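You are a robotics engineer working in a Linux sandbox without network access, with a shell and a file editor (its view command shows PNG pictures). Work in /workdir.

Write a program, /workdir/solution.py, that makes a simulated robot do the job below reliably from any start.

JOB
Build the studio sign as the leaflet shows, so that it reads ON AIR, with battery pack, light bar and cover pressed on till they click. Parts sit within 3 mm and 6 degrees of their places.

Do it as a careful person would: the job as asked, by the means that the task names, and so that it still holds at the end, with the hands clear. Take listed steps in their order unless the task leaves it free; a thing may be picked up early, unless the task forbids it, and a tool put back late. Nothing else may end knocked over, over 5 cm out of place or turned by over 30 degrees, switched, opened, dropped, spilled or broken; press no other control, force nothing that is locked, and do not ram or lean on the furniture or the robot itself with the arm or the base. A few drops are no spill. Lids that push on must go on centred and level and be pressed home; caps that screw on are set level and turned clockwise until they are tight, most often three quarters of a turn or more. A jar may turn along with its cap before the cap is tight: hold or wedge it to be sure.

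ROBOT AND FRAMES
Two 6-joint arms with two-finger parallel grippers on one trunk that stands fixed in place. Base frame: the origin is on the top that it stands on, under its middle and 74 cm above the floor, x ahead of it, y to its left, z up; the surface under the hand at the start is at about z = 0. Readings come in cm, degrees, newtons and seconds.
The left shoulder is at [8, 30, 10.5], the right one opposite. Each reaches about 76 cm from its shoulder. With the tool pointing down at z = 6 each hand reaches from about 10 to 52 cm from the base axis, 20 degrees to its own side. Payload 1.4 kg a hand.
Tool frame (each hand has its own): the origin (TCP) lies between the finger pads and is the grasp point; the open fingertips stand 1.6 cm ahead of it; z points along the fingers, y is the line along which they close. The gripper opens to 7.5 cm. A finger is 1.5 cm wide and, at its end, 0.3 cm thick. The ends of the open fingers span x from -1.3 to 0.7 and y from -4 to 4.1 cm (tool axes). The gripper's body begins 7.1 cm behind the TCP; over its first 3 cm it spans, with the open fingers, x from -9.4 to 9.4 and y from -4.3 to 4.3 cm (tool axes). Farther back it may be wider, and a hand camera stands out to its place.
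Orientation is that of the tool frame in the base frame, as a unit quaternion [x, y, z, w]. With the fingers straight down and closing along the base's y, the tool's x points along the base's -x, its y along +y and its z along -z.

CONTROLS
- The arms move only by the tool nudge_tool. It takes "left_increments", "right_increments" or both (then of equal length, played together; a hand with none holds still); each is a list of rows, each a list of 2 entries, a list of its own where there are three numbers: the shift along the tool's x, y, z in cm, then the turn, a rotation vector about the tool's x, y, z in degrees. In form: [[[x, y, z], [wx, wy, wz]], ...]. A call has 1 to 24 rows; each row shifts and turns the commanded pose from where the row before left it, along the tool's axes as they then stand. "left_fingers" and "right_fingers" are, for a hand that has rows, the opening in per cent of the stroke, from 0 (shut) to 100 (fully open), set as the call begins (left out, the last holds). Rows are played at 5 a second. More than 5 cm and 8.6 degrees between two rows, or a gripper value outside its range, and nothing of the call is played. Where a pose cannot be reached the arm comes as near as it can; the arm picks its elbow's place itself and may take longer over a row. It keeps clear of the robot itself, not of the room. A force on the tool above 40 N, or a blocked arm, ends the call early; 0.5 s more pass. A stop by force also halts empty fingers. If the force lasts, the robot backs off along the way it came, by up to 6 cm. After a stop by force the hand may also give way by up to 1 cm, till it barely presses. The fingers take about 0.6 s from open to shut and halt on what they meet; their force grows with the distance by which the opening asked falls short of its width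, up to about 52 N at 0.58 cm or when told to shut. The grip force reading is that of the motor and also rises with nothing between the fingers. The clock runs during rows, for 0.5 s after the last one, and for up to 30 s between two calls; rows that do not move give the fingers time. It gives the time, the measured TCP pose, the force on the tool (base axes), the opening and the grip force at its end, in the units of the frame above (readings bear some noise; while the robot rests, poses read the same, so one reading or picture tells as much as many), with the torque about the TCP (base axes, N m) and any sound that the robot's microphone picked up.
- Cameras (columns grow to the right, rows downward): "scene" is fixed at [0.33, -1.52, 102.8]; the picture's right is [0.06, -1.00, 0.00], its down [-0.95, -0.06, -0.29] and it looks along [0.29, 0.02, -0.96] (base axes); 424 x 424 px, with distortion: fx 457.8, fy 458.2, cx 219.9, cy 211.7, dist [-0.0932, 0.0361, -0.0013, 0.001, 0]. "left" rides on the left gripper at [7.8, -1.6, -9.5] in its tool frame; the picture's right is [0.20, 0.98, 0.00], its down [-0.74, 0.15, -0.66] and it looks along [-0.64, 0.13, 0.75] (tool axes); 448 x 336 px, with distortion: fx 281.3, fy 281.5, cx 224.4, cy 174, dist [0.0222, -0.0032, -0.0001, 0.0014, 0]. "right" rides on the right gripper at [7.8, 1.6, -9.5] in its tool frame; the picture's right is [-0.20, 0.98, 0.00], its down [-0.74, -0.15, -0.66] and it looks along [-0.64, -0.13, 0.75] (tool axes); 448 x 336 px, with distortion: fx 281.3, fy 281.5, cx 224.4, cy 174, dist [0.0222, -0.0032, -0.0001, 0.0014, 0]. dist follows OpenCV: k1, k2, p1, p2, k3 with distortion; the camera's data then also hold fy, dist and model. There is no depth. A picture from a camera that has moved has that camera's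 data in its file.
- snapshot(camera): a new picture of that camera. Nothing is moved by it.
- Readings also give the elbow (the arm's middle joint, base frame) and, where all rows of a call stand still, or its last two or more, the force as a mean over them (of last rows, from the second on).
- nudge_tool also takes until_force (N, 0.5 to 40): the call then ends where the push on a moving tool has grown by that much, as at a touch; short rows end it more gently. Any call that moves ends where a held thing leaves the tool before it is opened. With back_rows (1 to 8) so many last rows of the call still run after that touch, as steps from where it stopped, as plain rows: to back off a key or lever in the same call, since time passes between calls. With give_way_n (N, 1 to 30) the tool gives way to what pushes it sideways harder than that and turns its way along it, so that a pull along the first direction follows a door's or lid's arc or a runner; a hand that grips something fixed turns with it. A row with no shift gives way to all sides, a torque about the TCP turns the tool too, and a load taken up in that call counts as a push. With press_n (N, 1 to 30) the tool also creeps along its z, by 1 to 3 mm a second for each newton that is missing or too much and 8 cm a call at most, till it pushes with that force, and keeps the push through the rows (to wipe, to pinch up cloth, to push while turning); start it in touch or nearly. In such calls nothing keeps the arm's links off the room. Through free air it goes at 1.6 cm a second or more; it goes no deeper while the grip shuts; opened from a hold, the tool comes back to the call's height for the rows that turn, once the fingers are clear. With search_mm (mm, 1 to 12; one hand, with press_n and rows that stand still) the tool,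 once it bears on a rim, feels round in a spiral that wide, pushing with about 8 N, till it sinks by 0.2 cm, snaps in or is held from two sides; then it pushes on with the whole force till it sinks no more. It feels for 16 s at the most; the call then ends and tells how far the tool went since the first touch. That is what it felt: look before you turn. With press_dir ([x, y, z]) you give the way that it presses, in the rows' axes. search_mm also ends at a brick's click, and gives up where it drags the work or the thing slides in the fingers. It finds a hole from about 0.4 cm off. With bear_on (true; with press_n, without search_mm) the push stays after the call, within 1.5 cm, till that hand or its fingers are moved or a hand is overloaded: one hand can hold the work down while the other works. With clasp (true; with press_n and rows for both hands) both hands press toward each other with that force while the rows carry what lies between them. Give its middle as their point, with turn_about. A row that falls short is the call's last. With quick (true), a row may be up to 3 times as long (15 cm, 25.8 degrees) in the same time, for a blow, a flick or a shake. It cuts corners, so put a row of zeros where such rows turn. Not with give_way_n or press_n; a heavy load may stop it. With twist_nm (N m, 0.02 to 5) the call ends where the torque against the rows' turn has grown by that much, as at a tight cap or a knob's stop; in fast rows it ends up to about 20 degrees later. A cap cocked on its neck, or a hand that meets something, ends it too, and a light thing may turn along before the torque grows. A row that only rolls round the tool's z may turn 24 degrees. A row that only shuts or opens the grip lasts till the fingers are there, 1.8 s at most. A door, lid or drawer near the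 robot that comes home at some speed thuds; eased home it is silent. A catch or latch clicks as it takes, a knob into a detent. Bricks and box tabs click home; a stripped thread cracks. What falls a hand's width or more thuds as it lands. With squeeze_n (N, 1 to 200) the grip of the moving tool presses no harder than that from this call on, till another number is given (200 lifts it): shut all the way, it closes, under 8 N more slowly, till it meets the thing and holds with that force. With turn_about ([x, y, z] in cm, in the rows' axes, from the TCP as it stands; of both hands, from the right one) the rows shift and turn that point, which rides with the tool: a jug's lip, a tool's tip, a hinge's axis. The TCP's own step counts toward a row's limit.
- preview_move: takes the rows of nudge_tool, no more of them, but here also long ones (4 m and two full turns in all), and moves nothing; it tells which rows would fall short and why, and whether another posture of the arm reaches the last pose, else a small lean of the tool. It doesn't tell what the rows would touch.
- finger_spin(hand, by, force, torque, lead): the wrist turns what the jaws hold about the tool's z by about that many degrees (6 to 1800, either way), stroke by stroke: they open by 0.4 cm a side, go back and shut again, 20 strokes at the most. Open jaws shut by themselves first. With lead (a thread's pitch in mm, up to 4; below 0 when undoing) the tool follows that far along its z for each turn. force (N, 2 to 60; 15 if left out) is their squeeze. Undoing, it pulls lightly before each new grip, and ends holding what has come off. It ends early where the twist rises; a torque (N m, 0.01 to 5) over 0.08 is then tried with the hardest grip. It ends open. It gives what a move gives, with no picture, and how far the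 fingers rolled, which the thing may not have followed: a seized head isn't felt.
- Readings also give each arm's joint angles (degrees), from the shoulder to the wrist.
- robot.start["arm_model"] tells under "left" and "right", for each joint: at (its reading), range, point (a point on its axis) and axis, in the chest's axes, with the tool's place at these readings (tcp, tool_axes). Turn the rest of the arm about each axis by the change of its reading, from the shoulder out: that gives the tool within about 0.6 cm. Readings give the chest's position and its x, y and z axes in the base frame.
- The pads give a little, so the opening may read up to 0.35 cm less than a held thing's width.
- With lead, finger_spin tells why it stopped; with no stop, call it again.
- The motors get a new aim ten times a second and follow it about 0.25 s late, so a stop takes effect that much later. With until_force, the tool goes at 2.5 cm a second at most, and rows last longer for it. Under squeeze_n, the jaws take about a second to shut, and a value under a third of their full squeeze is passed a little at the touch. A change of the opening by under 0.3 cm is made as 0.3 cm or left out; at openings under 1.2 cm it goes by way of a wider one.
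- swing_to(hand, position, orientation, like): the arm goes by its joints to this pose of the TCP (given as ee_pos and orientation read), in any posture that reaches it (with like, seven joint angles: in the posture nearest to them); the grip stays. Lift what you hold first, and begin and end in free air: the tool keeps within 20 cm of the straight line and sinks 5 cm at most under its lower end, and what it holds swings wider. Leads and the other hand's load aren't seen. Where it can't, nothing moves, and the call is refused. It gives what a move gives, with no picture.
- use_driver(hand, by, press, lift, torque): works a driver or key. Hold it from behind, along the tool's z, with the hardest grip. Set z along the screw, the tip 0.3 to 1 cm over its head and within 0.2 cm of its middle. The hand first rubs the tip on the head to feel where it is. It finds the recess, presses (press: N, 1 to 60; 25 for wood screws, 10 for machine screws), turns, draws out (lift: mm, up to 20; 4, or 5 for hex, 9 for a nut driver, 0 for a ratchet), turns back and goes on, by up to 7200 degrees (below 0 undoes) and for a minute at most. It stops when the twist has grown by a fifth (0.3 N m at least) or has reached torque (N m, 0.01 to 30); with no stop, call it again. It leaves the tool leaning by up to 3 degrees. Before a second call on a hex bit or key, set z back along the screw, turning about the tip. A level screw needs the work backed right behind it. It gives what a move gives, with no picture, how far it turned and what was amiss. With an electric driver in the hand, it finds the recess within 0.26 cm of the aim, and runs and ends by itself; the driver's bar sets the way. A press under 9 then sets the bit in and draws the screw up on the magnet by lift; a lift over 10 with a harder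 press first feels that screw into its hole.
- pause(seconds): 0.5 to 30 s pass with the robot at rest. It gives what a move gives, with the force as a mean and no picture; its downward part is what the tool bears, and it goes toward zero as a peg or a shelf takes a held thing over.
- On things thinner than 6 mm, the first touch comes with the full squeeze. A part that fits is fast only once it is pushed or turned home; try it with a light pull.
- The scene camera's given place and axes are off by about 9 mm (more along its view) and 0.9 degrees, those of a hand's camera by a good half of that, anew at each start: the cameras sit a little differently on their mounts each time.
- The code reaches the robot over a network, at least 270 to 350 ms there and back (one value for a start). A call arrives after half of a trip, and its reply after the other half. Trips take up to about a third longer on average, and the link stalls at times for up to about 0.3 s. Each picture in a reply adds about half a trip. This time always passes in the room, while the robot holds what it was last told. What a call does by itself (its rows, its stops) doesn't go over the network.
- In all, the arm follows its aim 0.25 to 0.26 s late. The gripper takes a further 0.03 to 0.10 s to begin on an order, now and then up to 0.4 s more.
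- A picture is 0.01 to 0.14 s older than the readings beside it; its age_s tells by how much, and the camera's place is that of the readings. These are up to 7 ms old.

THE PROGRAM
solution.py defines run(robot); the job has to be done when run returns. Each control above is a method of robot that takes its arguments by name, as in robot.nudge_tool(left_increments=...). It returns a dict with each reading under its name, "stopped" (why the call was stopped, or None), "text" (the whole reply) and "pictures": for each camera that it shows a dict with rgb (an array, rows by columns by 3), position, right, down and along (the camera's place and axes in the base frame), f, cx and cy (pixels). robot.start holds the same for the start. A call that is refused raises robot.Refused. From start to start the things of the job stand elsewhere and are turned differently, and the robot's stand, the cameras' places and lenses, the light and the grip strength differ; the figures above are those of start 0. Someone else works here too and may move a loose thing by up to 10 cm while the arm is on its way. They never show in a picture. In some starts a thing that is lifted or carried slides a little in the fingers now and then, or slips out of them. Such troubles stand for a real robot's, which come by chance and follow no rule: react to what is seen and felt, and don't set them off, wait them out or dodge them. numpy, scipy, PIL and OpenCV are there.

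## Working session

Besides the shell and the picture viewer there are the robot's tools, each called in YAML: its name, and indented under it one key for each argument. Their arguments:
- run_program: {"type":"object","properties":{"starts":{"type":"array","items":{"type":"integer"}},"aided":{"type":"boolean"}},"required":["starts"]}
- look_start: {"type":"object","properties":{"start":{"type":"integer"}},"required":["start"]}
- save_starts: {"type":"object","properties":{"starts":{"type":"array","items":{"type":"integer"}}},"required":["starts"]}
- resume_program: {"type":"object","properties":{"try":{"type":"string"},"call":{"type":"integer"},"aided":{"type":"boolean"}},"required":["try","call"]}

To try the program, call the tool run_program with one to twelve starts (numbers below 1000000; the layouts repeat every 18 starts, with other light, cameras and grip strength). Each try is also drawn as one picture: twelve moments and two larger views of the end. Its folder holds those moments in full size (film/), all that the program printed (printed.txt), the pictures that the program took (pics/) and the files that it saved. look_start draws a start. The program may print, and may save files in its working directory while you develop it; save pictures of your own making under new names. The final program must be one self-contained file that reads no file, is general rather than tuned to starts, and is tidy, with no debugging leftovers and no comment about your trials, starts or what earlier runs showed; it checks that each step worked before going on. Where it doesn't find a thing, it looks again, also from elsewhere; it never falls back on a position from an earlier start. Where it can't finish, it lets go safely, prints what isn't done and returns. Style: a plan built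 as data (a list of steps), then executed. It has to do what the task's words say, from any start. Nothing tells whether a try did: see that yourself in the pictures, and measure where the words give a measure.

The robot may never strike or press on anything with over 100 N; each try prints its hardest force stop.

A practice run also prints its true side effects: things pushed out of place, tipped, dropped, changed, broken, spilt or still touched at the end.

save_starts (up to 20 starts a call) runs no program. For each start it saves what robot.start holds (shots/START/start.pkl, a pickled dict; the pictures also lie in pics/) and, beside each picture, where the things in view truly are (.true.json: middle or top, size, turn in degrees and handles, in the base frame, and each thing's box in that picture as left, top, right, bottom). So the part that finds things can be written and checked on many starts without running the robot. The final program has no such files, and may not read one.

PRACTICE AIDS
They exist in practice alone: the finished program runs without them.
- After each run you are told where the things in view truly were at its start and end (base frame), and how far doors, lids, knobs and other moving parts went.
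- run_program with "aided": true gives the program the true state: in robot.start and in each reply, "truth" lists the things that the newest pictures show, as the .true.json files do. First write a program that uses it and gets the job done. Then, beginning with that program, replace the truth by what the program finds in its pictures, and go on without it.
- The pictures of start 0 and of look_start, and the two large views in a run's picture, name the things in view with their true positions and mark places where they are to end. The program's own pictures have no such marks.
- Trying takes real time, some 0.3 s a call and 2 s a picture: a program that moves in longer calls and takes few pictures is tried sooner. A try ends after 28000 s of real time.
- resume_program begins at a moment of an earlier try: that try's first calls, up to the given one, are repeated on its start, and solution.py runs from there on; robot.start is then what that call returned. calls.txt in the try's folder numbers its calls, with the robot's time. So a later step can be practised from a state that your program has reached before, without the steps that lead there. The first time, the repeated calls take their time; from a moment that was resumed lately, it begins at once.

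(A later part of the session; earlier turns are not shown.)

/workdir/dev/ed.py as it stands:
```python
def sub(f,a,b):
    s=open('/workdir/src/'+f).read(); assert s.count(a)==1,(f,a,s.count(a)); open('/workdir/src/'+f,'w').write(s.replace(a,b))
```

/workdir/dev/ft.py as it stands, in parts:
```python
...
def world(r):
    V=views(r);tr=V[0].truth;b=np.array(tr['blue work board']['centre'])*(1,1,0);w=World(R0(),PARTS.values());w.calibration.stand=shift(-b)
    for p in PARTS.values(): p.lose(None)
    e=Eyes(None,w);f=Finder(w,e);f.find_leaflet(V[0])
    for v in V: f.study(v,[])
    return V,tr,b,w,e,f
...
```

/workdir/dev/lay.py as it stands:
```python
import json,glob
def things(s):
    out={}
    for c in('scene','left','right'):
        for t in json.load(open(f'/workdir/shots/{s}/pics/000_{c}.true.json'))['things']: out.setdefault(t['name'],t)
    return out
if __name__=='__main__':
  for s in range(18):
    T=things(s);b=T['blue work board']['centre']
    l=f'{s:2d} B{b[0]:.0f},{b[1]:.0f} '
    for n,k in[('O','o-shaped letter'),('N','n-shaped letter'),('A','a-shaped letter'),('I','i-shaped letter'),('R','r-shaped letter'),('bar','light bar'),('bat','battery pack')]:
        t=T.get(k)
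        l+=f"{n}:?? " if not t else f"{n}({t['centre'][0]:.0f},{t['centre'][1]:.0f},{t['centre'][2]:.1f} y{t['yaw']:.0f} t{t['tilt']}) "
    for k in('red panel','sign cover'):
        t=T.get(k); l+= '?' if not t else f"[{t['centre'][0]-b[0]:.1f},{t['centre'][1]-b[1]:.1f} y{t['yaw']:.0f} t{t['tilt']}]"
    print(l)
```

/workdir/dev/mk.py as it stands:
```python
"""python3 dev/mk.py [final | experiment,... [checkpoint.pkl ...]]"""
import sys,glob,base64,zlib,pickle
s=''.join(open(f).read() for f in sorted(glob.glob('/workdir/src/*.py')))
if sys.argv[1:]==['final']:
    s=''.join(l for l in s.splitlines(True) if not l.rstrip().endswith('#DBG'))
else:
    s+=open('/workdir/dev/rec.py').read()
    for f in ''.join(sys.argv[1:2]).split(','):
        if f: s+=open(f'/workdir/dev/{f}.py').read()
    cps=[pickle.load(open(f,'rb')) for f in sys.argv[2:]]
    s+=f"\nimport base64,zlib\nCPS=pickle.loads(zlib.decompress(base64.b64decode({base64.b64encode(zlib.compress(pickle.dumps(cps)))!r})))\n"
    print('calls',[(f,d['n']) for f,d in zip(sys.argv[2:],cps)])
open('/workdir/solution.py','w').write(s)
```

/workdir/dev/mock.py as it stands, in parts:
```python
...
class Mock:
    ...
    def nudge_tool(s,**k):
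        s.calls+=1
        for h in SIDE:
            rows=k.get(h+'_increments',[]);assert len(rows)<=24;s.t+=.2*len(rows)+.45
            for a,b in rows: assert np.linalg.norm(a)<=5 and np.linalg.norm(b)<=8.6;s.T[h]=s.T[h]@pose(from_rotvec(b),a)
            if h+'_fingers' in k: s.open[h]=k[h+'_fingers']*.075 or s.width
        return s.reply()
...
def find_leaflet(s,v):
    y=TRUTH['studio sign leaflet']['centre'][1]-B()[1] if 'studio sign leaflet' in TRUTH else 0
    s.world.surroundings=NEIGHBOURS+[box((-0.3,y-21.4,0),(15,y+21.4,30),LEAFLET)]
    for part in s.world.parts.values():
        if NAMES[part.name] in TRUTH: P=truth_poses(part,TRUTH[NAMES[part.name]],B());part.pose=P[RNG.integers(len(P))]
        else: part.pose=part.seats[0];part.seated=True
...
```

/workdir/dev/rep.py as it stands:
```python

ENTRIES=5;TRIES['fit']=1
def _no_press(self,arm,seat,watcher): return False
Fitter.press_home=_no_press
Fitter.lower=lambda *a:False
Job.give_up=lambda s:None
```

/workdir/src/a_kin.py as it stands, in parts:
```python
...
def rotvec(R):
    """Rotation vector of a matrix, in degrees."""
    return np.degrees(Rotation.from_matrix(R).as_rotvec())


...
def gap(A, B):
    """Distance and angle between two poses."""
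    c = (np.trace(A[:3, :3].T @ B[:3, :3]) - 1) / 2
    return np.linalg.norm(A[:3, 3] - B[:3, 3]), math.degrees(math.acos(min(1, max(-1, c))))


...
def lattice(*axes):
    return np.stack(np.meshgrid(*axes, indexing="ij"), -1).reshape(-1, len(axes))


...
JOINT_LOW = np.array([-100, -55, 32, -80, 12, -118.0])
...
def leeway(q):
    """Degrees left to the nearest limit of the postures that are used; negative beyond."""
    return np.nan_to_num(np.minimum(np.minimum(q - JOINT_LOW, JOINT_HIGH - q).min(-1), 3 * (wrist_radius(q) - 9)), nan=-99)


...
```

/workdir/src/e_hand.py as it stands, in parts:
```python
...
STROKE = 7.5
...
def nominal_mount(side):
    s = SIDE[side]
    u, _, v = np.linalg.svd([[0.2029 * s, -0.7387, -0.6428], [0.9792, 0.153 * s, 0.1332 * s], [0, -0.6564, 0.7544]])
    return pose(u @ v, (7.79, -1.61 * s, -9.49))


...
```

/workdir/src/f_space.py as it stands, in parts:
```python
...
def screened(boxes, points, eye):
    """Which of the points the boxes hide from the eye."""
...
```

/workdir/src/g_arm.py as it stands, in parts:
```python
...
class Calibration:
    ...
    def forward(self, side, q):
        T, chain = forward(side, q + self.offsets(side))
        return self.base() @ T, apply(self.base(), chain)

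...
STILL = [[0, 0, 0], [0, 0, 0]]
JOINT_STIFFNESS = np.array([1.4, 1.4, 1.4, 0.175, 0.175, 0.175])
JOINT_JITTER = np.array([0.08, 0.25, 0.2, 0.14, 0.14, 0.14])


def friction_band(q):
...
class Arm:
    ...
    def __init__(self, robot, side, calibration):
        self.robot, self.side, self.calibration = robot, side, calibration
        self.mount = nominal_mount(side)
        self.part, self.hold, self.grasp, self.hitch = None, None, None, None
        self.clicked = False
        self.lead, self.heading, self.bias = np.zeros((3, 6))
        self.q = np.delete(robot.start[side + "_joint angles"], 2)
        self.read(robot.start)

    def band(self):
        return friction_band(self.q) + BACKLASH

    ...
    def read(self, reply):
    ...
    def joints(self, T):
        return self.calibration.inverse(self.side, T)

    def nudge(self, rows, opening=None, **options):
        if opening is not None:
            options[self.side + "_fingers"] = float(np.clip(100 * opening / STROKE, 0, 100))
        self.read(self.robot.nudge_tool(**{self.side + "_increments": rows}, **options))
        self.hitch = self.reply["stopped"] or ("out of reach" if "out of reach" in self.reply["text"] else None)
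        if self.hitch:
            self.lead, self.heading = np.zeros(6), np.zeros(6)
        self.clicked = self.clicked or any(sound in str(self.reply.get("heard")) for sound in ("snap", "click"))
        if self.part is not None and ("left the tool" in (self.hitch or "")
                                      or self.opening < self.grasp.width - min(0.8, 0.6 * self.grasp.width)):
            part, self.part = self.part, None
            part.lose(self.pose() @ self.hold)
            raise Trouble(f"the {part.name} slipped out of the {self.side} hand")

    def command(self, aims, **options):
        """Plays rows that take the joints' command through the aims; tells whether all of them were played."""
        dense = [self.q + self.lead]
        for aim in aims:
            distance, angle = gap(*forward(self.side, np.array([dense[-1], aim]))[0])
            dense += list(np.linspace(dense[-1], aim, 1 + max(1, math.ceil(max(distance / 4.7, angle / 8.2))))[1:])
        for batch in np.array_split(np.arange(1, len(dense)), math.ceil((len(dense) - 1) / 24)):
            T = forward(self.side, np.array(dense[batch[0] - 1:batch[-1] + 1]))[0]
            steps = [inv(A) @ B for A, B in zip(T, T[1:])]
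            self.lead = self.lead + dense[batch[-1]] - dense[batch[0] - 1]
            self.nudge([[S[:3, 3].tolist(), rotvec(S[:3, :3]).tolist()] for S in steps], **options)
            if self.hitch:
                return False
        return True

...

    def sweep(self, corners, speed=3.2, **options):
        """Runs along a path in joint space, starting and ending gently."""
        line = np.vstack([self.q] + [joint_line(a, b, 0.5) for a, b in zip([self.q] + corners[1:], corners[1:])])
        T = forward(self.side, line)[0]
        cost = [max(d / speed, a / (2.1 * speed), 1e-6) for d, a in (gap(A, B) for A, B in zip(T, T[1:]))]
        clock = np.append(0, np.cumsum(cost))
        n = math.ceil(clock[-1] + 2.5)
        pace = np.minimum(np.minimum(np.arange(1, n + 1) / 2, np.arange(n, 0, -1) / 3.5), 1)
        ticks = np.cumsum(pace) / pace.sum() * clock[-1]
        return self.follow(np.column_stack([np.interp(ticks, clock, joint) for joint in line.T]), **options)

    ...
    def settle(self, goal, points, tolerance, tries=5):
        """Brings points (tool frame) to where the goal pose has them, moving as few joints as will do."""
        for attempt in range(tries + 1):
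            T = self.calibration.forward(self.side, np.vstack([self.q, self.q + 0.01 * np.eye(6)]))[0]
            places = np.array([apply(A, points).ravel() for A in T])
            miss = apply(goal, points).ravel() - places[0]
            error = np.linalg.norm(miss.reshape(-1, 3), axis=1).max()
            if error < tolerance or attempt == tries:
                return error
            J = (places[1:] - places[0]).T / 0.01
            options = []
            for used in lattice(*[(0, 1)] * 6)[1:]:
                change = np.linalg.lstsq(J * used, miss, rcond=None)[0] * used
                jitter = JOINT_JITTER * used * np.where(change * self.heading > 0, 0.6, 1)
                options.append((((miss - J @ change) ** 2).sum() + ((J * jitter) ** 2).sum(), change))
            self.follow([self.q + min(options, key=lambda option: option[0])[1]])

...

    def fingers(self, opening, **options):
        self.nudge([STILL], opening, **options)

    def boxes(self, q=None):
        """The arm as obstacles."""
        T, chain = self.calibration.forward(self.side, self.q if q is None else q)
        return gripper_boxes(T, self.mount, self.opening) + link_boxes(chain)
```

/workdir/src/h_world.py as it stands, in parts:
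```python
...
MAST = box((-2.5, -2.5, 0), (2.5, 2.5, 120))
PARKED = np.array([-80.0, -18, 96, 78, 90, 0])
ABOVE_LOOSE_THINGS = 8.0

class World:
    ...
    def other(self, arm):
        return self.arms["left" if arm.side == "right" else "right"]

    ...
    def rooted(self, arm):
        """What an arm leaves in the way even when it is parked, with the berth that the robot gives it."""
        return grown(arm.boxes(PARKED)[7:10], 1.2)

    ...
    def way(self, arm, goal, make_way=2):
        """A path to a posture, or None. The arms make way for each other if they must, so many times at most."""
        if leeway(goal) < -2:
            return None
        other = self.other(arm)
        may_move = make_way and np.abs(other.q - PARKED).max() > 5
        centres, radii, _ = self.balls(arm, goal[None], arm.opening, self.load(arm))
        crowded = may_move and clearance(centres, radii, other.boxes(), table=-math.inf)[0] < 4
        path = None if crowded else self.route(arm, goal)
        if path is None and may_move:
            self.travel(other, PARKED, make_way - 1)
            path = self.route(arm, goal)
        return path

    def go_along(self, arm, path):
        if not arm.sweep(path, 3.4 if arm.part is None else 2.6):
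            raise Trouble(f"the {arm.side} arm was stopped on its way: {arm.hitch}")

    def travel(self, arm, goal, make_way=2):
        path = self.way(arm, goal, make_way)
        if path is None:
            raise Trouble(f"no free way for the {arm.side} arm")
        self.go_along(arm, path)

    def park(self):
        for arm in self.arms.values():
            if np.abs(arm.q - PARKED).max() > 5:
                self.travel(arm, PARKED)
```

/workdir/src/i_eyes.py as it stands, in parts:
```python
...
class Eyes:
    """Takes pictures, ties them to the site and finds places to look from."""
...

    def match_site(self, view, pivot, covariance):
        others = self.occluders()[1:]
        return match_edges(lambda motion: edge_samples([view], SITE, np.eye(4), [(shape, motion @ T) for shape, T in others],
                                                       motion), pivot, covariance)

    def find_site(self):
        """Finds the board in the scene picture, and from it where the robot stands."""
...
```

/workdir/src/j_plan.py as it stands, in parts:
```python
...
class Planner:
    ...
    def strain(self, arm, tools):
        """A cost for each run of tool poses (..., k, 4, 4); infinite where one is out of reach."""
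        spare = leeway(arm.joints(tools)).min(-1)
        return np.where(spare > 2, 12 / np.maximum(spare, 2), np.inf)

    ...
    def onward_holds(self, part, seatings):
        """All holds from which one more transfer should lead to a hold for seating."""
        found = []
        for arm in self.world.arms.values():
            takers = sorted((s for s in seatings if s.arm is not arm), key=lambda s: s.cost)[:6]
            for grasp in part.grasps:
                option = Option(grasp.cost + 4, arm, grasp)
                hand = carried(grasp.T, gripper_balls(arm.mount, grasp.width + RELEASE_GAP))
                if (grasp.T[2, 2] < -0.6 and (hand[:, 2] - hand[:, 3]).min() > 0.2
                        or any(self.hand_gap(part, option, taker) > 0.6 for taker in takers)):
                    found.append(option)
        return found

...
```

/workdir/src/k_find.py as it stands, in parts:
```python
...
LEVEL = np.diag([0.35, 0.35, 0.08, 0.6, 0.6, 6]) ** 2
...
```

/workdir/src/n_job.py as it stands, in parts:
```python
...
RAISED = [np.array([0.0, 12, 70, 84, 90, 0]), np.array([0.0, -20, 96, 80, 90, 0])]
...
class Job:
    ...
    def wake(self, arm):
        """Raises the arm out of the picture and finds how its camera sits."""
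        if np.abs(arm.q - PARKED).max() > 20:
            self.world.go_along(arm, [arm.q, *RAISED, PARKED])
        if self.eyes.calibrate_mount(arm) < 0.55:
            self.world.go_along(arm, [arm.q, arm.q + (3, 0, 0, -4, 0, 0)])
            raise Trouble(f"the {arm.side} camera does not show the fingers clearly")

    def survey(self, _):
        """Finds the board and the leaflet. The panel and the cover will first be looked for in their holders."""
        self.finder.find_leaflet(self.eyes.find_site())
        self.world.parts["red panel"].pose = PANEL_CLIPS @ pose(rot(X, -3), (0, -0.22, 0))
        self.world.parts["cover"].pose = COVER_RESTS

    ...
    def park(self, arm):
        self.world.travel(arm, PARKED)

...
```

```bash
cd /workdir; cp -r src src_bak_1230; cat dev/ed.py; python3 - <<'E'
exec(open('/workdir/dev/ed.py').read())
sub('h_world.py','''PARKED = np.array([-80.0, -18, 96, 78, 90, 0])
''','')
sub('g_arm.py','''JOINT_JITTER = np.array([0.08, 0.25, 0.2, 0.14, 0.14, 0.14])
''','''JOINT_JITTER = np.array([0.08, 0.25, 0.2, 0.14, 0.14, 0.14])
FOLDED, STRETCHED = np.array([-80.0, -18, 96, 78, 90, 0]), np.array([-90.0, 36, 40, 80, 90, 0])
''')
sub('g_arm.py','''        self.mount = nominal_mount(side)
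        self.part,''','''        self.mount, self.rest = nominal_mount(side), FOLDED
        self.part,''')
sub('g_arm.py','''    def band(self):
''','''    def is_parked(self):
        return np.abs(self.q - self.rest).max() < 5

    def band(self):
''')
sub('g_arm.py','''    def nudge(self, rows, opening=None, **options):
        if opening is not None:
            options[self.side + "_fingers"] = float(np.clip(100 * opening / STROKE, 0, 100))
        self.read(self.robot.nudge_tool(**{self.side + "_increments": rows}, **options))
''','''    def nudge(self, rows, advance=0, **options):
        """Plays rows that advance the joints' command by so much, and takes in what came of it."""
        reply = self.robot.nudge_tool(**{self.side + "_increments": rows}, **options)
        self.lead = self.lead + advance
        self.read(reply)
''')
sub('g_arm.py','''    def command(self, aims, **options):''','''    def command(self, aims):''')
sub('g_arm.py','''            distance, angle = gap(*forward(self.side, np.array([dense[-1], aim]))[0])
''','''            T = forward(self.side, np.linspace(dense[-1], aim, 4))[0]
            distance, angle = 3 * np.max([gap(A, B) for A, B in zip(T, T[1:])], 0)
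''')
sub('g_arm.py','''            self.lead = self.lead + dense[batch[-1]] - dense[batch[0] - 1]
            self.nudge([[S[:3, 3].tolist(), rotvec(S[:3, :3]).tolist()] for S in steps], **options)
''','''            self.nudge([[S[:3, 3].tolist(), rotvec(S[:3, :3]).tolist()] for S in steps], dense[batch[-1]] - dense[batch[0] - 1])
''')
sub('g_arm.py','''    def fingers(self, opening, **options):
        self.nudge([STILL], opening, **options)
''','''    def fingers(self, opening):
        self.nudge([STILL], **{self.side + "_fingers": float(np.clip(100 * opening / STROKE, 0, 100))})
''')
sub('g_arm.py','''options.append((((miss - J @ change) ** 2).sum() + ((J * jitter) ** 2).sum(), change))''',
'''options.append((((miss - J @ change) ** 2).sum() + ((J * jitter) ** 2).sum() + change @ change / 3000, change))''')
sub('g_arm.py','''    def sweep(self, corners, speed=3.2, **options):''','''    def sweep(self, corners, speed):''')
sub('g_arm.py','''for joint in line.T]), **options)''','''for joint in line.T]))''')
sub('h_world.py','arm.boxes(PARKED)[7:10]','arm.boxes(arm.rest)[7:10]')
sub('h_world.py','may_move = make_way and np.abs(other.q - PARKED).max() > 5','may_move = make_way and not other.is_parked()')
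sub('h_world.py','self.travel(other, PARKED, make_way - 1)','self.travel(other, other.rest, make_way - 1)')
sub('h_world.py','''            if np.abs(arm.q - PARKED).max() > 5:
                self.travel(arm, PARKED)''','''            if not arm.is_parked():
                self.travel(arm, arm.rest)''')
sub('n_job.py','''        if np.abs(arm.q - PARKED).max() > 20:
            self.world.go_along(arm, [arm.q, *RAISED, PARKED])''','''        if np.abs(arm.q - FOLDED).max() > 20:
            self.world.go_along(arm, [arm.q, *RAISED, FOLDED])''')
sub('n_job.py','self.world.travel(arm, PARKED)','self.world.travel(arm, arm.rest)')
sub('n_job.py','''        self.finder.find_leaflet(self.eyes.find_site())
''','''        for arm in self.world.arms.values():
            if self.world.failures or self.eyes.hidden_by(arm, FOLDED) > self.eyes.hidden_by(arm, STRETCHED) + 0.15:
                arm.rest = STRETCHED
            if not arm.is_parked():
                self.world.go_along(arm, [arm.q, arm.rest])
        self.finder.find_leaflet(self.eyes.find_site())
''')
sub('i_eyes.py','''    def match_site(self''','''    def hidden_by(self, arm, q):
        """The share of the table before the robot that an arm would hide from the scene camera."""
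        table = lattice(np.arange(14, 56, 3), np.arange(-45, 46, 3), [1])
        return screened(arm.boxes(q), table, np.array(self.robot.start["pictures"]["scene"]["position"])).mean()

    def match_site(self''')
sub('j_plan.py','''        spare = leeway(arm.joints(tools)).min(-1)
''','''        q = arm.joints(tools)
        spare = np.fmin(leeway(q), 1 + (q[..., 2] - JOINT_LOW[2]) / 2).min(-1)
''')
E
grep -n "nudge(\|fingers(\|\.sweep(\|\.command(" src/*.py dev/rec.py dev/mock.py dev/rep.py | cut -c1-170; grep -n PARKED src/* dev/*.py; cat dev/mock.py
```

```text
def sub(f,a,b):
    s=open('/workdir/src/'+f).read(); assert s.count(a)==1,(f,a,s.count(a)); open('/workdir/src/'+f,'w').write(s.replace(a,b))
src/g_arm.py:131:    def nudge(self, rows, advance=0, **options):
src/g_arm.py:156:            self.nudge([[S[:3, 3].tolist(), rotvec(S[:3, :3]).tolist()] for S in steps], dense[batch[-1]] - dense[batch[0] - 1])
src/g_arm.py:172:        done = self.command(aims + aims[-1:])
src/g_arm.py:234:        return self.command(np.clip(self.q + leads, JOINT_LOW - 2, JOINT_HIGH + 2))
src/g_arm.py:238:        self.command([self.q + self.lead / 2, self.q])
src/g_arm.py:240:    def fingers(self, opening):
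src/g_arm.py:241:        self.nudge([STILL], **{self.side + "_fingers": float(np.clip(100 * opening / STROKE, 0, 100))})
src/h_world.py:144:        if not arm.sweep(path, 3.4 if arm.part is None else 2.6):
src/i_eyes.py:107:            arm.fingers(opening)
src/i_eyes.py:221:                        arm.fingers(STROKE)
src/l_skills.py:76:        arm.fingers(0)
src/l_skills.py:80:            arm.fingers(min(STROKE, max(arm.opening, grasp.width) + RELEASE_GAP))
src/l_skills.py:89:            arm.fingers(opening)
src/l_skills.py:92:            arm.fingers(opening)
src/l_skills.py:105:        arm.fingers(min(STROKE, grasp.width + RELEASE_GAP))
dev/aid.py:36:        arm.sweep([arm.q,np.array([0,12,70,84,90,0.]),np.array([0,-20,96,80,90,0.]),PARKED]);print('mount',e.calibrate_mount(arm))
dev/e5.py:7:        arm.sweep([arm.q,np.array([0,12,70,84,90,0.]),np.array([0,-20,96,80,90,0.]),PARKED])
dev/e6.py:5:        arm.sweep([arm.q,np.array([0,12,70,84,90,0.]),np.array([0,-20,96,80,90,0.]),PARKED])
"""kinematic stand-in: python3 dev/mock.py starts...  (build first with dev/mk.py)"""
import sys,os,time,pickle,traceback;sys.path.insert(0,'/workdir/dev')
from lay import things
os.makedirs('/tmp/mock%d'%os.getpid(),exist_ok=True);os.chdir('/tmp/mock%d'%os.getpid())
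exec(''.join(open('/workdir/src/'+f).read() for f in sorted(os.listdir('/workdir/src')))+open('/workdir/dev/rec.py').read());CPS=[]
VERB=os.environ.get('V');LINE=[]
def print(*a,**k):
    if VERB: _print(*a,**k)
    elif a[0] in(' pick',' move'): LINE.append(f"{a[1][0]}{a[2][:3]}{a[3]:.0f}" if a[0]==' pick' or a[2]!='seat' else f"s{a[3]:.0f}")
    elif a[0]=='==' and a[1]=='fit': LINE.append('\033[0m|'[4:]+a[2].split()[-1][:3])
    elif len(a)==1 and not str(a[0]).startswith(' '): LINE.append('\n   !'+str(a[0])[-600:]+'\n')
keep=lambda *a,**k:None;checkpoint=keep
Arm.band=lambda s:np.zeros(6);BACKLASH=np.zeros(6)
def truth_poses(part,t,b):
    ce=np.array(t['centre'])-b
    if t['tilt']<45: Rs=[rot(Z,t['yaw']+k) for k in(0,180)]
    else: Rs=[rot(Z,t['yaw']+k)@rot(X,90+s*(t['tilt']-90))@rot(Z,m) for k in(0,180) for m in(0,180) for s in ((1,-1) if t['tilt']>92 else (1,))]
    return [pose(R,ce)@shift(-part.middle) for R in Rs]
class Mock:
    class Refused(Exception): pass
    def __init__(s,n):
        s.start=pickle.load(open(f'/workdir/shots/{n}/start.pkl','rb'));s.truth=list(things(n).values());s.start['truth']=s.truth
        s.T={h:forward(h,np.delete(s.start[h+'_joint angles'],2))[0] for h in SIDE};s.open={h:7.5 for h in SIDE};s.t=0;s.pics=0;s.calls=0;s.width=0
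    def reply(s):
        r=dict(t=round(s.t),stopped=None,text='',heard='snap')
        for h,T in s.T.items():
            q=inverse(h,T);assert leeway(q)>-4,(h,q)
            r.update({h+'_joint angles':np.insert(q,2,0),h+'_ee_pos':T[:3,3],h+'_orientation':Rotation.from_matrix(T[:3,:3]).as_quat(),h+'_opening':s.open[h],h+'_force':[0,0,0],h+'_wrist_torque':[0,0,0],h+'_finger_force':0})
        return r
    def nudge_tool(s,**k):
        s.calls+=1
        for h in SIDE:
            rows=k.get(h+'_increments',[]);assert len(rows)<=24;s.t+=.2*len(rows)+.45
            for a,b in rows: assert np.linalg.norm(a)<=5 and np.linalg.norm(b)<=8.6;s.T[h]=s.T[h]@pose(from_rotvec(b),a)
            if h+'_fingers' in k: s.open[h]=k[h+'_fingers']*.075 or s.width
        return s.reply()
    def snapshot(s,camera): s.pics+=1;s.t+=.3;return dict()
class V0: fit=1
def look(self,arm):
    self.robot.snapshot(camera=arm.side);c=self.world.calibration;c.learn(arm.side,arm.q,arm.pose()[:3,3],np.eye(6)*100,np.zeros(6));return V0()
Eyes.look=look;Eyes.calibrate_mount=lambda s,a:1;Eyes.fit_part=lambda s,p,T,v,c:(T,1)
Eyes.scene=lambda s:V0();glow=lambda *a:0
def B(): return np.array(TRUTH['blue work board']['centre'])*(1,1,0)
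def find_site(s): s.world.calibration.stand=shift(-B())
Eyes.find_site=find_site
def find_leaflet(s,v):
    y=TRUTH['studio sign leaflet']['centre'][1]-B()[1] if 'studio sign leaflet' in TRUTH else 0
    s.world.surroundings=NEIGHBOURS+[box((-0.3,y-21.4,0),(15,y+21.4,30),LEAFLET)]
    for part in s.world.parts.values():
        if NAMES[part.name] in TRUTH: P=truth_poses(part,TRUTH[NAMES[part.name]],B());part.pose=P[RNG.integers(len(P))]
        else: part.pose=part.seats[0];part.seated=True
Finder.find_leaflet=find_leaflet
_grip=Hands.grip
def grip(s,part,option,sight): M.width=option.grasp.width;return _grip(s,part,option,sight)
Hands.grip=grip
def locate(s,part):
    if part.doubt is None:
        if s.close_view(Guess(part,part.pose),[part]) is None: LINE.append('NOVIEW '+part.name)
        part.doubt=LEVEL
Finder.locate=Finder.confirm=locate;Finder.study=lambda s,v,p:v;Finder.review=lambda s:None;Finder.sight=lambda s,p,v:p.pose
def confirm(s,part): part.doubt=None;locate(s,part)
Finder.confirm=confirm
Fitter.insert=lambda s,arm,seat,w:arm.slide(seat@inv(arm.hold)) or True
TRIES["fit"]=3
if __name__=='__main__':
  for n in sys.argv[1:]:
    n=int(n);RNG=np.random.default_rng(n);M=Mock(n%18);TRUTH.clear();t=time.time();LINE.clear()
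    run(M)
    _print('start',n,'t',round(M.t),'calls',M.calls,'pics',M.pics,'cpu',round(time.time()-t),' '.join(LINE).replace('\n   !The sign is built.\n',''),flush=True)
```

```bash
cd /workdir; sed -n 200,235p runs/040_start112/log.txt | cut -c1-200; cat dev/rec.py
```

```text
v094   entered True 803.9 truth[-0.18  0.3   7.65] y91 t6
v094    lower 5.5 7.69
v096   hold 0.80 0.74 fit 0.83 [-0.84 -0.01  0.5  -0.13 -5.73 -0.26] truth[ 0.05  0.04 -0.05] y92 t9
v098   hold 0.80 0.74 fit 0.86 [-0.02  0.02 -0.06  0.01 -0.1   0.21] truth[ 0.11  0.04 -0.07] y90 t6
v098      hover [-0.19  0.    0.69 -0.07  0.01  2.99]
v098      touch [-0.19  0.07  0.06 -0.07  0.01  2.38]
v098      rub 0 [-0.2   0.09  0.   -0.08  0.02  2.31] w 0.40 F 3.0 [0. 0. 0. 0. 0. 0.]
v098      rub 0 [-0.11  0.21  0.02  0.   -0.21  2.28] w 0.42 F 3.6 [0.02 0.02 0.   0.02 0.   0.  ]
v098      rub 0 [-0.23  0.13 -0.02 -0.11  0.53  2.3 ] w 0.64 F 4.2 [ 0.   -0.19  0.    0.    0.    0.  ]
v098      rub 0 [-0.14  0.24 -0.01 -0.01 -0.3   2.34] w 0.69 F 4.2 [ 0.04 -0.14  0.    0.04  0.    0.  ]
v098      rub 0 [-0.19 -0.19 -0.28 -0.07  0.59  1.92] w 0.80 F 4.2 [ 0.04 -0.24  0.    0.04  0.    0.  ]
v098      rub 0 [ 0.12  0.02 -0.8   0.25 -0.57  1.58] w 1.02 F 4.2 [ 0.06 -0.03  0.    0.06  0.    0.  ]
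v098      hover [ 0.06 -0.04 -1.03  0.14 -0.03  0.8 ]
v098      touch [ 0.24  0.01 -0.96  0.26  0.13 -0.08]
v098      rub 1 [ 0.28  0.02 -0.96  0.3   0.15 -0.12] w 0.40 F 1.4 [0. 0. 0. 0. 0. 0.]
v098      rub 1 [ 0.29 -0.08 -1.01  0.3   0.24 -0.19] w 0.41 F 1.7 [0.   0.   0.   0.   0.01 0.  ]
v098      rub 1 [ 0.3  -0.05 -1.09  0.31 -0.19 -0.43] w 0.46 F 2.0 [ 0.    0.    0.    0.   -0.03  0.  ]
v098      rub 1 [ 0.39 -0.12 -1.25  0.4   0.27 -0.97] w 0.51 F 2.4 [0.   0.   0.   0.   0.02 0.  ]
v098   entered True 839.3 truth[ 0.12 -0.2   7.55] y90 t1
v098    lower 5.5 5.64
v098    lower 3 3.05
v098    lower 1.5 1.60
v098    lower -0.3 0.05
v098    seat push 5 0.03
v099   confirm right 0.78 | panel up[ 0. -0.  1.] m22.1 e0.53 c0.94 s0.71 [   0.01    0.01   -0.04    0.39    0.13 -179.86] apart 0.07 truth[0.02 0.1  0.05] y90 t0
v099 == fit cover call 397 t None cpu 86
v100  pick right seat 3.6 5.4 [ 0.26  0.   -0.97] 862.9
v101    sight 0.84 | cover up[-0.02 -0.    1.  ] m31.2 e0.97 c0.99 s0.37 [-0.39 -0.11 -0.29 -0.1   1.16 -0.59] truth[0.42 0.08 0.24] y0 t0
v101   closed 5.4 5.36 [ 0.07 -0.06  0.12 -0.    0.15  0.24]
v101  move right seat 2.5 [ 0.26  0.   -0.97] 878.6
v101   seat at call 404
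v103   hold 1.00 0.76 fit 0.93 [-0.09 -0.01 -0.1   0.3  -0.29 -0.36] truth[ 0.   -0.07 -0.09] y91 t2
v105   hold 0.99 0.77 fit 0.92 [ 0.04  0.   -0.02  0.01 -0.01  0.01] truth[ 0.06 -0.04 -0.01] y90 t3
v105      hover [-0.04  0.06  0.42  0.01  0.05  1.99]
v105      touch [-0.09 -0.01  0.   -0.05  0.02  1.57]
v105      rub 0 [-0.09  0.01 -0.36 -0.05  0.02  1.15] w 0.40 F 2.3 [0. 0. 0. 0. 0. 0.]

# ---- development only
import pickle,time,sys,traceback
np.set_printoptions(precision=2,suppress=True,linewidth=200)
_n=[0];TRUTH={};ROBOT=[None]
NAMES={'battery pack':'battery pack','light bar':'light bar',**{'letter '+c:c.lower()+'-shaped letter' for c in 'ONRIA'},'red panel':'red panel','cover':'sign cover'}
_View_init=View.__init__
def _init(self,picture,camera):
    _View_init(self,picture,camera);self.picture=picture
View.__init__=_init
def keep(view,tag,**more):
    p=dict(view.picture);d=dict(picture=p,T=view.T,free=np.packbits(view.free),tag=tag,fit=getattr(view,'fit',0),**more)
    pickle.dump(d,open(f'v{_n[0]:03d}.pkl','wb'));_n[0]+=1
_log=open('log.txt','w',buffering=1);_print=print
def print(*a,**k):
    _print(f'v{_n[0]-1:03d}',*a,file=_log,**k)
    if len(a)==1 and not str(a[0]).startswith(' '): _print(*a)
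class Counted:
    def __init__(s,robot,n=0):
        s.robot=robot;s.n=n;s.start=robot.start;s.Refused=robot.Refused;s.last=robot.start;s.note(robot.start)
    def note(s,r):
        for t in r.get('truth',[]): TRUTH[t['name']]=dict(t,n=s.n)
    def __getattr__(s,k):
        f=getattr(s.robot,k)
        def g(**a):
            r=f(**a);s.n+=1;s.last=r;s.note(r)
            odd=[l for l in r.get('text','').split('\n') if l.strip() and not l.startswith(('t:','left_','right_','chest ','left joints allow','right joints allow','truth','stops so far','stopped in'))]
            if (odd or r.get('stopped')) and k!='snapshot': print('    !',s.n,(r.get('stopped') or '')[:110],[o[:150] for o in odd])
            return r
        return g
def off_truth(part,T):
    t=TRUTH.get(NAMES[part.name])
    if not t or 'blue work board' not in TRUTH: return ''
    b=np.array(TRUTH['blue work board']['centre'])*(1,1,0)
    return 'truth'+'?'*(t['n']<ROBOT[0].n)+str(np.array(t['centre'])-b-apply(T,part.middle))+f" y{t['yaw']:.0f} t{t['tilt']}"
def clock(job): return f"call {ROBOT[0].n} t {ROBOT[0].last.get('t')} cpu {time.process_time():.0f}"
def _state(w): return dict(call=ROBOT[0].n,parts={p.name:p.pose for p in w.standing()},held={a.part.name:a.pose()@a.hold for a in w.arms.values() if a.part},base=w.calibration.base(),truth=dict(TRUTH),sur=w.surroundings)
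_look=Eyes.look;_scene=Eyes.scene
def _rec_look(self,arm):
    v=_look(self,arm);keep(v,'look',side=arm.side,**_state(self.world));return v
def _rec_scene(self):
    v=_scene(self);keep(v,'scene',**_state(self.world));return v
Eyes.look=_rec_look;Eyes.scene=_rec_scene
def checkpoint(job,tag):
    w=job.world
    d=dict(n=ROBOT[0].n,tag=tag,cal=w.calibration.__dict__,scene=job.eyes.scene_pose,sur=w.surroundings,blues=job.finder.blues,truth=TRUTH,parts={p.name:(p.pose,p.last_pose,p.doubt,p.seated) for p in w.parts.values()},
      arms={s:dict(mount=a.mount,q=a.q,lead=a.lead,heading=a.heading,hold=a.hold,opening=a.opening,part=a.part and a.part.name,grasp=a.grasp and a.grasp.__dict__) for s,a in w.arms.items()})
    pickle.dump(d,open(f'cp_{ROBOT[0].n:04d}.pkl','wb'))
def restore(job,d):
    w=job.world;w.calibration.__dict__.update(d['cal']);job.eyes.scene_pose=d['scene'];w.surroundings=d['sur'];job.finder.blues=d['blues'];TRUTH.update(d['truth'])
    for n,x in d['parts'].items(): p=w.parts[n];p.pose,p.last_pose,p.doubt,p.seated=x
    for s,x in d['arms'].items():
        a=w.arms[s];a.__dict__.update(x);a.part=w.parts.get(x['part'])
        if x['grasp']: a.grasp=Grasp.__new__(Grasp);a.grasp.__dict__.update(x['grasp'])
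_fit=Job.fit;_job_init=Job.__init__;_run=run;_seat=Fitter.seat;JOB=[None];RESUME=[None]
def _rec_fit(self,part): checkpoint(self,part.name);return _fit(self,part)
def _rec_seat(self,arm,seat): print('  seat at call',ROBOT[0].n);checkpoint(JOB[0],arm.part.name);return _seat(self,arm,seat)
def _rec_init(self,robot):
    _job_init(self,robot);JOB[0]=self
    if RESUME[0]: restore(self,RESUME[0])
Job.fit=_rec_fit;Job.__init__=_rec_init;Fitter.seat=_rec_seat
def run(robot):
    ROBOT[0]=robot=Counted(robot)
    if CPS and robot.start.get('t',0)>5:
        d=RESUME[0]=min(CPS,key=lambda d:sum(np.abs(np.delete(robot.start[s+'_joint angles'],2)-d['arms'][s]['q']).sum() for s in SIDE));robot.n=d['n']
        del PLAN[:PLAN.index(('fit',d['tag']))]
    try: _run(robot)
    except Exception: print(traceback.format_exc())
    print('end',clock(None))
_follow=Arm.follow;_moves=open('moves.txt','w',buffering=1)
def _rec_follow(self,postures,*a,**k):
    q0,h0,l0=self.q,self.heading,self.lead;r=_follow(self,postures,*a,**k);R=self.reply;s=self.side
    _moves.write(repr([self.robot.n if hasattr(self.robot,'n') else 0,s,len(postures),int(k.get('touching',0))]+[np.round(x,3).tolist() for x in (q0,postures[-1],self.q,h0,self.heading,l0,self.lead,R[s+'_force'],R[s+'_wrist_torque'])])+'\n');return r
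Arm.follow=_rec_follow
def describe(g): return f"| {g.part.name.split()[-1]} up{g.T[2,:3].round(2)} m{g.merit:.1f} e{g.edges:.2f} c{g.colour:.2f} s{g.shown:.2f}"
```

```bash
cd /workdir; export OMP_NUM_THREADS=1 OPENBLAS_NUM_THREADS=1; python3 - <<'E'
s=open('dev/rec.py').read()
s=s.replace("(p.pose,p.last_pose,p.doubt,p.seated) for","(p.pose,p.last_pose,p.doubt,p.seated,p.credit) for").replace("p.pose,p.last_pose,p.doubt,p.seated=x","p.pose,p.last_pose,p.doubt,p.seated,p.credit=(*x,1)[:5]").replace("dict(mount=a.mount,","dict(mount=a.mount,rest=a.rest,")
open('dev/rec.py','w').write(s)
s=open('dev/mock.py').read()
s=s.replace("        part.doubt=LEVEL\n","        part.doubt=LEVEL;part.credit=1\n").replace('TRIES["fit"]=3','TRIES["fit"]=3\nif os.environ.get("ST"): Eyes.hidden_by=lambda s,a,q:1.0*(q is FOLDED)')
open('dev/mock.py','w').write(s)
E
(ST=1 timeout 550 python3 dev/mock.py 0 1 2 3 4 5 6 7 8 > /tmp/m1.txt 2>&1 &  ST=1 timeout 550 python3 dev/mock.py 9 10 11 12 13 14 15 16 17 > /tmp/m2.txt 2>&1; wait); cat /tmp/m1.txt /tmp/m2.txt
```

```text
start 0 t 640 calls 208 pics 48 cpu 22 |pac rsea3 s2 |bar lhan14 lhan12 s6 |O lsea3 s2 |N lsea3 s1 |R lset9 lset8 rsea3 s2 |I lhan15 lhan8 s1 |A lhan15 lhan7 s1 |pan rsea4 s3 |cov rsea3 s2 
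start 1 t 568 calls 188 pics 46 cpu 23 |pac rsea3 s2 |bar lsea8 s6 |O lsea3 s2 |N lhan17 lhan11 rhan13 s1 |R lhan10 lhan8 s2 |I lsea3 s2 |A lsea3 s2 |pan rsea4 s3 |cov rsea3 s2 
start 2 t 601 calls 201 pics 48 cpu 24 |pac rsea3 s2 |bar lhan13 lhan11 s6 |O lset10 lset8 lsea3 s2 |N lsea2 s1 |R lset9 lset8 rsea3 s2 |I lhan9 lhan7 s1 |A lsea3 s2 |pan rsea4 s3 |cov rsea3 s2 
start 3 t 592 calls 192 pics 46 cpu 21 |pac rsea2 s1 |bar lhan14 lhan12 s6 |O lsea3 s2 |N lsea5 s1 |R lhan18 lhan10 s2 |I lhan9 lhan7 s1 |A lsea3 s2 |pan rsea4 s3 |cov rsea3 s2 
start 4 t 631 calls 208 pics 49 cpu 25 |pac rsea2 s1 |bar rhan14 rhan12 s6 |O lhan16 lhan10 s3 |N lset10 lset8 lsea3 s2 |R rset9 rset8 rsea3 s2 |I lsea6 s3 |A lset8 lset7 rsea2 s2 |pan rsea4 s3 |cov rsea4 s2 
start 5 t 508 calls 166 pics 42 cpu 21 |pac lsea3 s2 |bar rsea9 s6 |O rsea4 s3 |N lsea5 s2 |R lset9 lset8 rsea3 s2 |I lsea4 s2 |A lsea3 s2 |pan rsea4 s3 |cov rsea3 s2 
start 6 t 524 calls 173 pics 44 cpu 26 |pac rsea3 s1 |bar lhan16 lhan12 s6 |O rsea4 s3 |N rsea4 s2 |R rsea4 s2 |I rsea4 s2 |A rset10 rset8 rsea3 s2 |pan rsea14 s11 |cov rsea5 s3 
start 7 t 641 calls 207 pics 48 cpu 24 |pac rsea3 s2 |bar lhan14 lhan12 s6 |O lsea4 s2 |N lset9 lset8 lsea3 s1 |R lset9 lset8 rsea3 s2 |I lsea3 s2 |A lhan15 lhan7 s1 |pan rsea4 s3 |cov rsea3 s2 
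start 8 t 611 calls 199 pics 48 cpu 28 |pac rsea3 s1 |bar rhan18 rhan16 s10 |O rsea5 s3 |N lsea4 s3 |R lset10 lset8 rsea3 s2 |I rset11 rset9 rsea3 s2 |A lset9 lset8 rsea3 s2 |pan rsea14 s11 |cov rsea5 s3 
start 9 t 545 calls 181 pics 46 cpu 21 |pac rsea2 s1 |bar lhan14 lhan12 s6 |O lsea3 s2 |N lsea2 s1 |R lhan17 lhan8 s2 |I lsea3 s2 |A lhan15 lhan7 s1 |pan rsea4 s3 |cov rsea3 s2 
start 10 t 680 calls 216 pics 48 cpu 32 |pac rsea3 s2 |bar lhan14 lhan12 s6 |O lsea4 s2 |N lsea2 s1 |R lset10 lset8 rsea3 s2 |I lsea8 s7 |A lhan12 lhan10 rset8 rsea2 s1 |pan rsea4 s3 |cov rsea3 s2 
start 11 t 590 calls 189 pics 46 cpu 28 |pac rsea2 s1 |bar rhan17 rhan16 s10 |O rset10 rset9 rsea4 s3 |N lsea5 s3 |R rsea4 s2 |I rset10 rset9 rsea3 s2 |A rsea3 s2 |pan rsea14 s11 |cov rsea5 s3 
start 12 t 629 calls 206 pics 48 cpu 23 |pac rset9 rset7 lsea2 s1 |bar lhan15 lhan12 s6 |O lsea3 s2 |N lhan16 lhan9 s2 |R lset10 lset8 rsea3 s2 |I lsea3 s2 |A lsea4 s2 |pan rsea5 s4 |cov rsea3 s2 
start 13 t 503 calls 164 pics 42 cpu 20 |pac |bar rhan14 rhan12 s6 |O lsea3 s2 |N lsea3 s1 |R lset9 lset8 rsea3 s2 |I lsea3 s2 |A lsea4 s2 |pan rsea4 s3 |cov rsea3 s2 
start 14 t 674 calls 217 pics 50 cpu 28 |pac rsea2 s1 |bar lhan13 lhan12 s6 |O rhan11 rhan8 s2 |N lhan16 lhan9 s2 |R lset10 lset8 rsea3 s2 |I lhan13 lhan10 s4 |A lsea3 s2 |pan rsea4 s2 |cov rsea3 s2 
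start 15 t 604 calls 197 pics 47 cpu 24 |pac rsea2 s1 |bar rhan14 rhan12 s6 |O lsea3 s2 |N lhan13 lhan9 s2 |R lset10 lset8 rsea3 s2 |I lsea3 s2 |A lhan9 lhan7 s1 |pan rsea4 s2 |cov rsea3 s2 
start 16 t 512 calls 172 pics 43 cpu 21 |pac rsea2 s1 |bar lhan14 lhan12 s6 |O lset10 lset8 lsea3 s2 |N lset9 lset8 lsea3 s1 |R |I lsea3 s2 |A lsea4 s2 |pan rsea4 s3 |cov rsea3 s2 
start 17 t 558 calls 184 pics 45 cpu 24 |pac lsea3 s2 |bar lhan13 lhan11 s6 |O lsea4 s2 |N lset9 lset8 lsea3 s1 |R lset10 lset8 rsea3 s2 |I lsea4 s2 |A lsea3 s2 |pan rsea4 s2 |cov rsea3 s2 
```

```bash
cd /workdir; python3 dev/mk.py
```

```text
calls []
```

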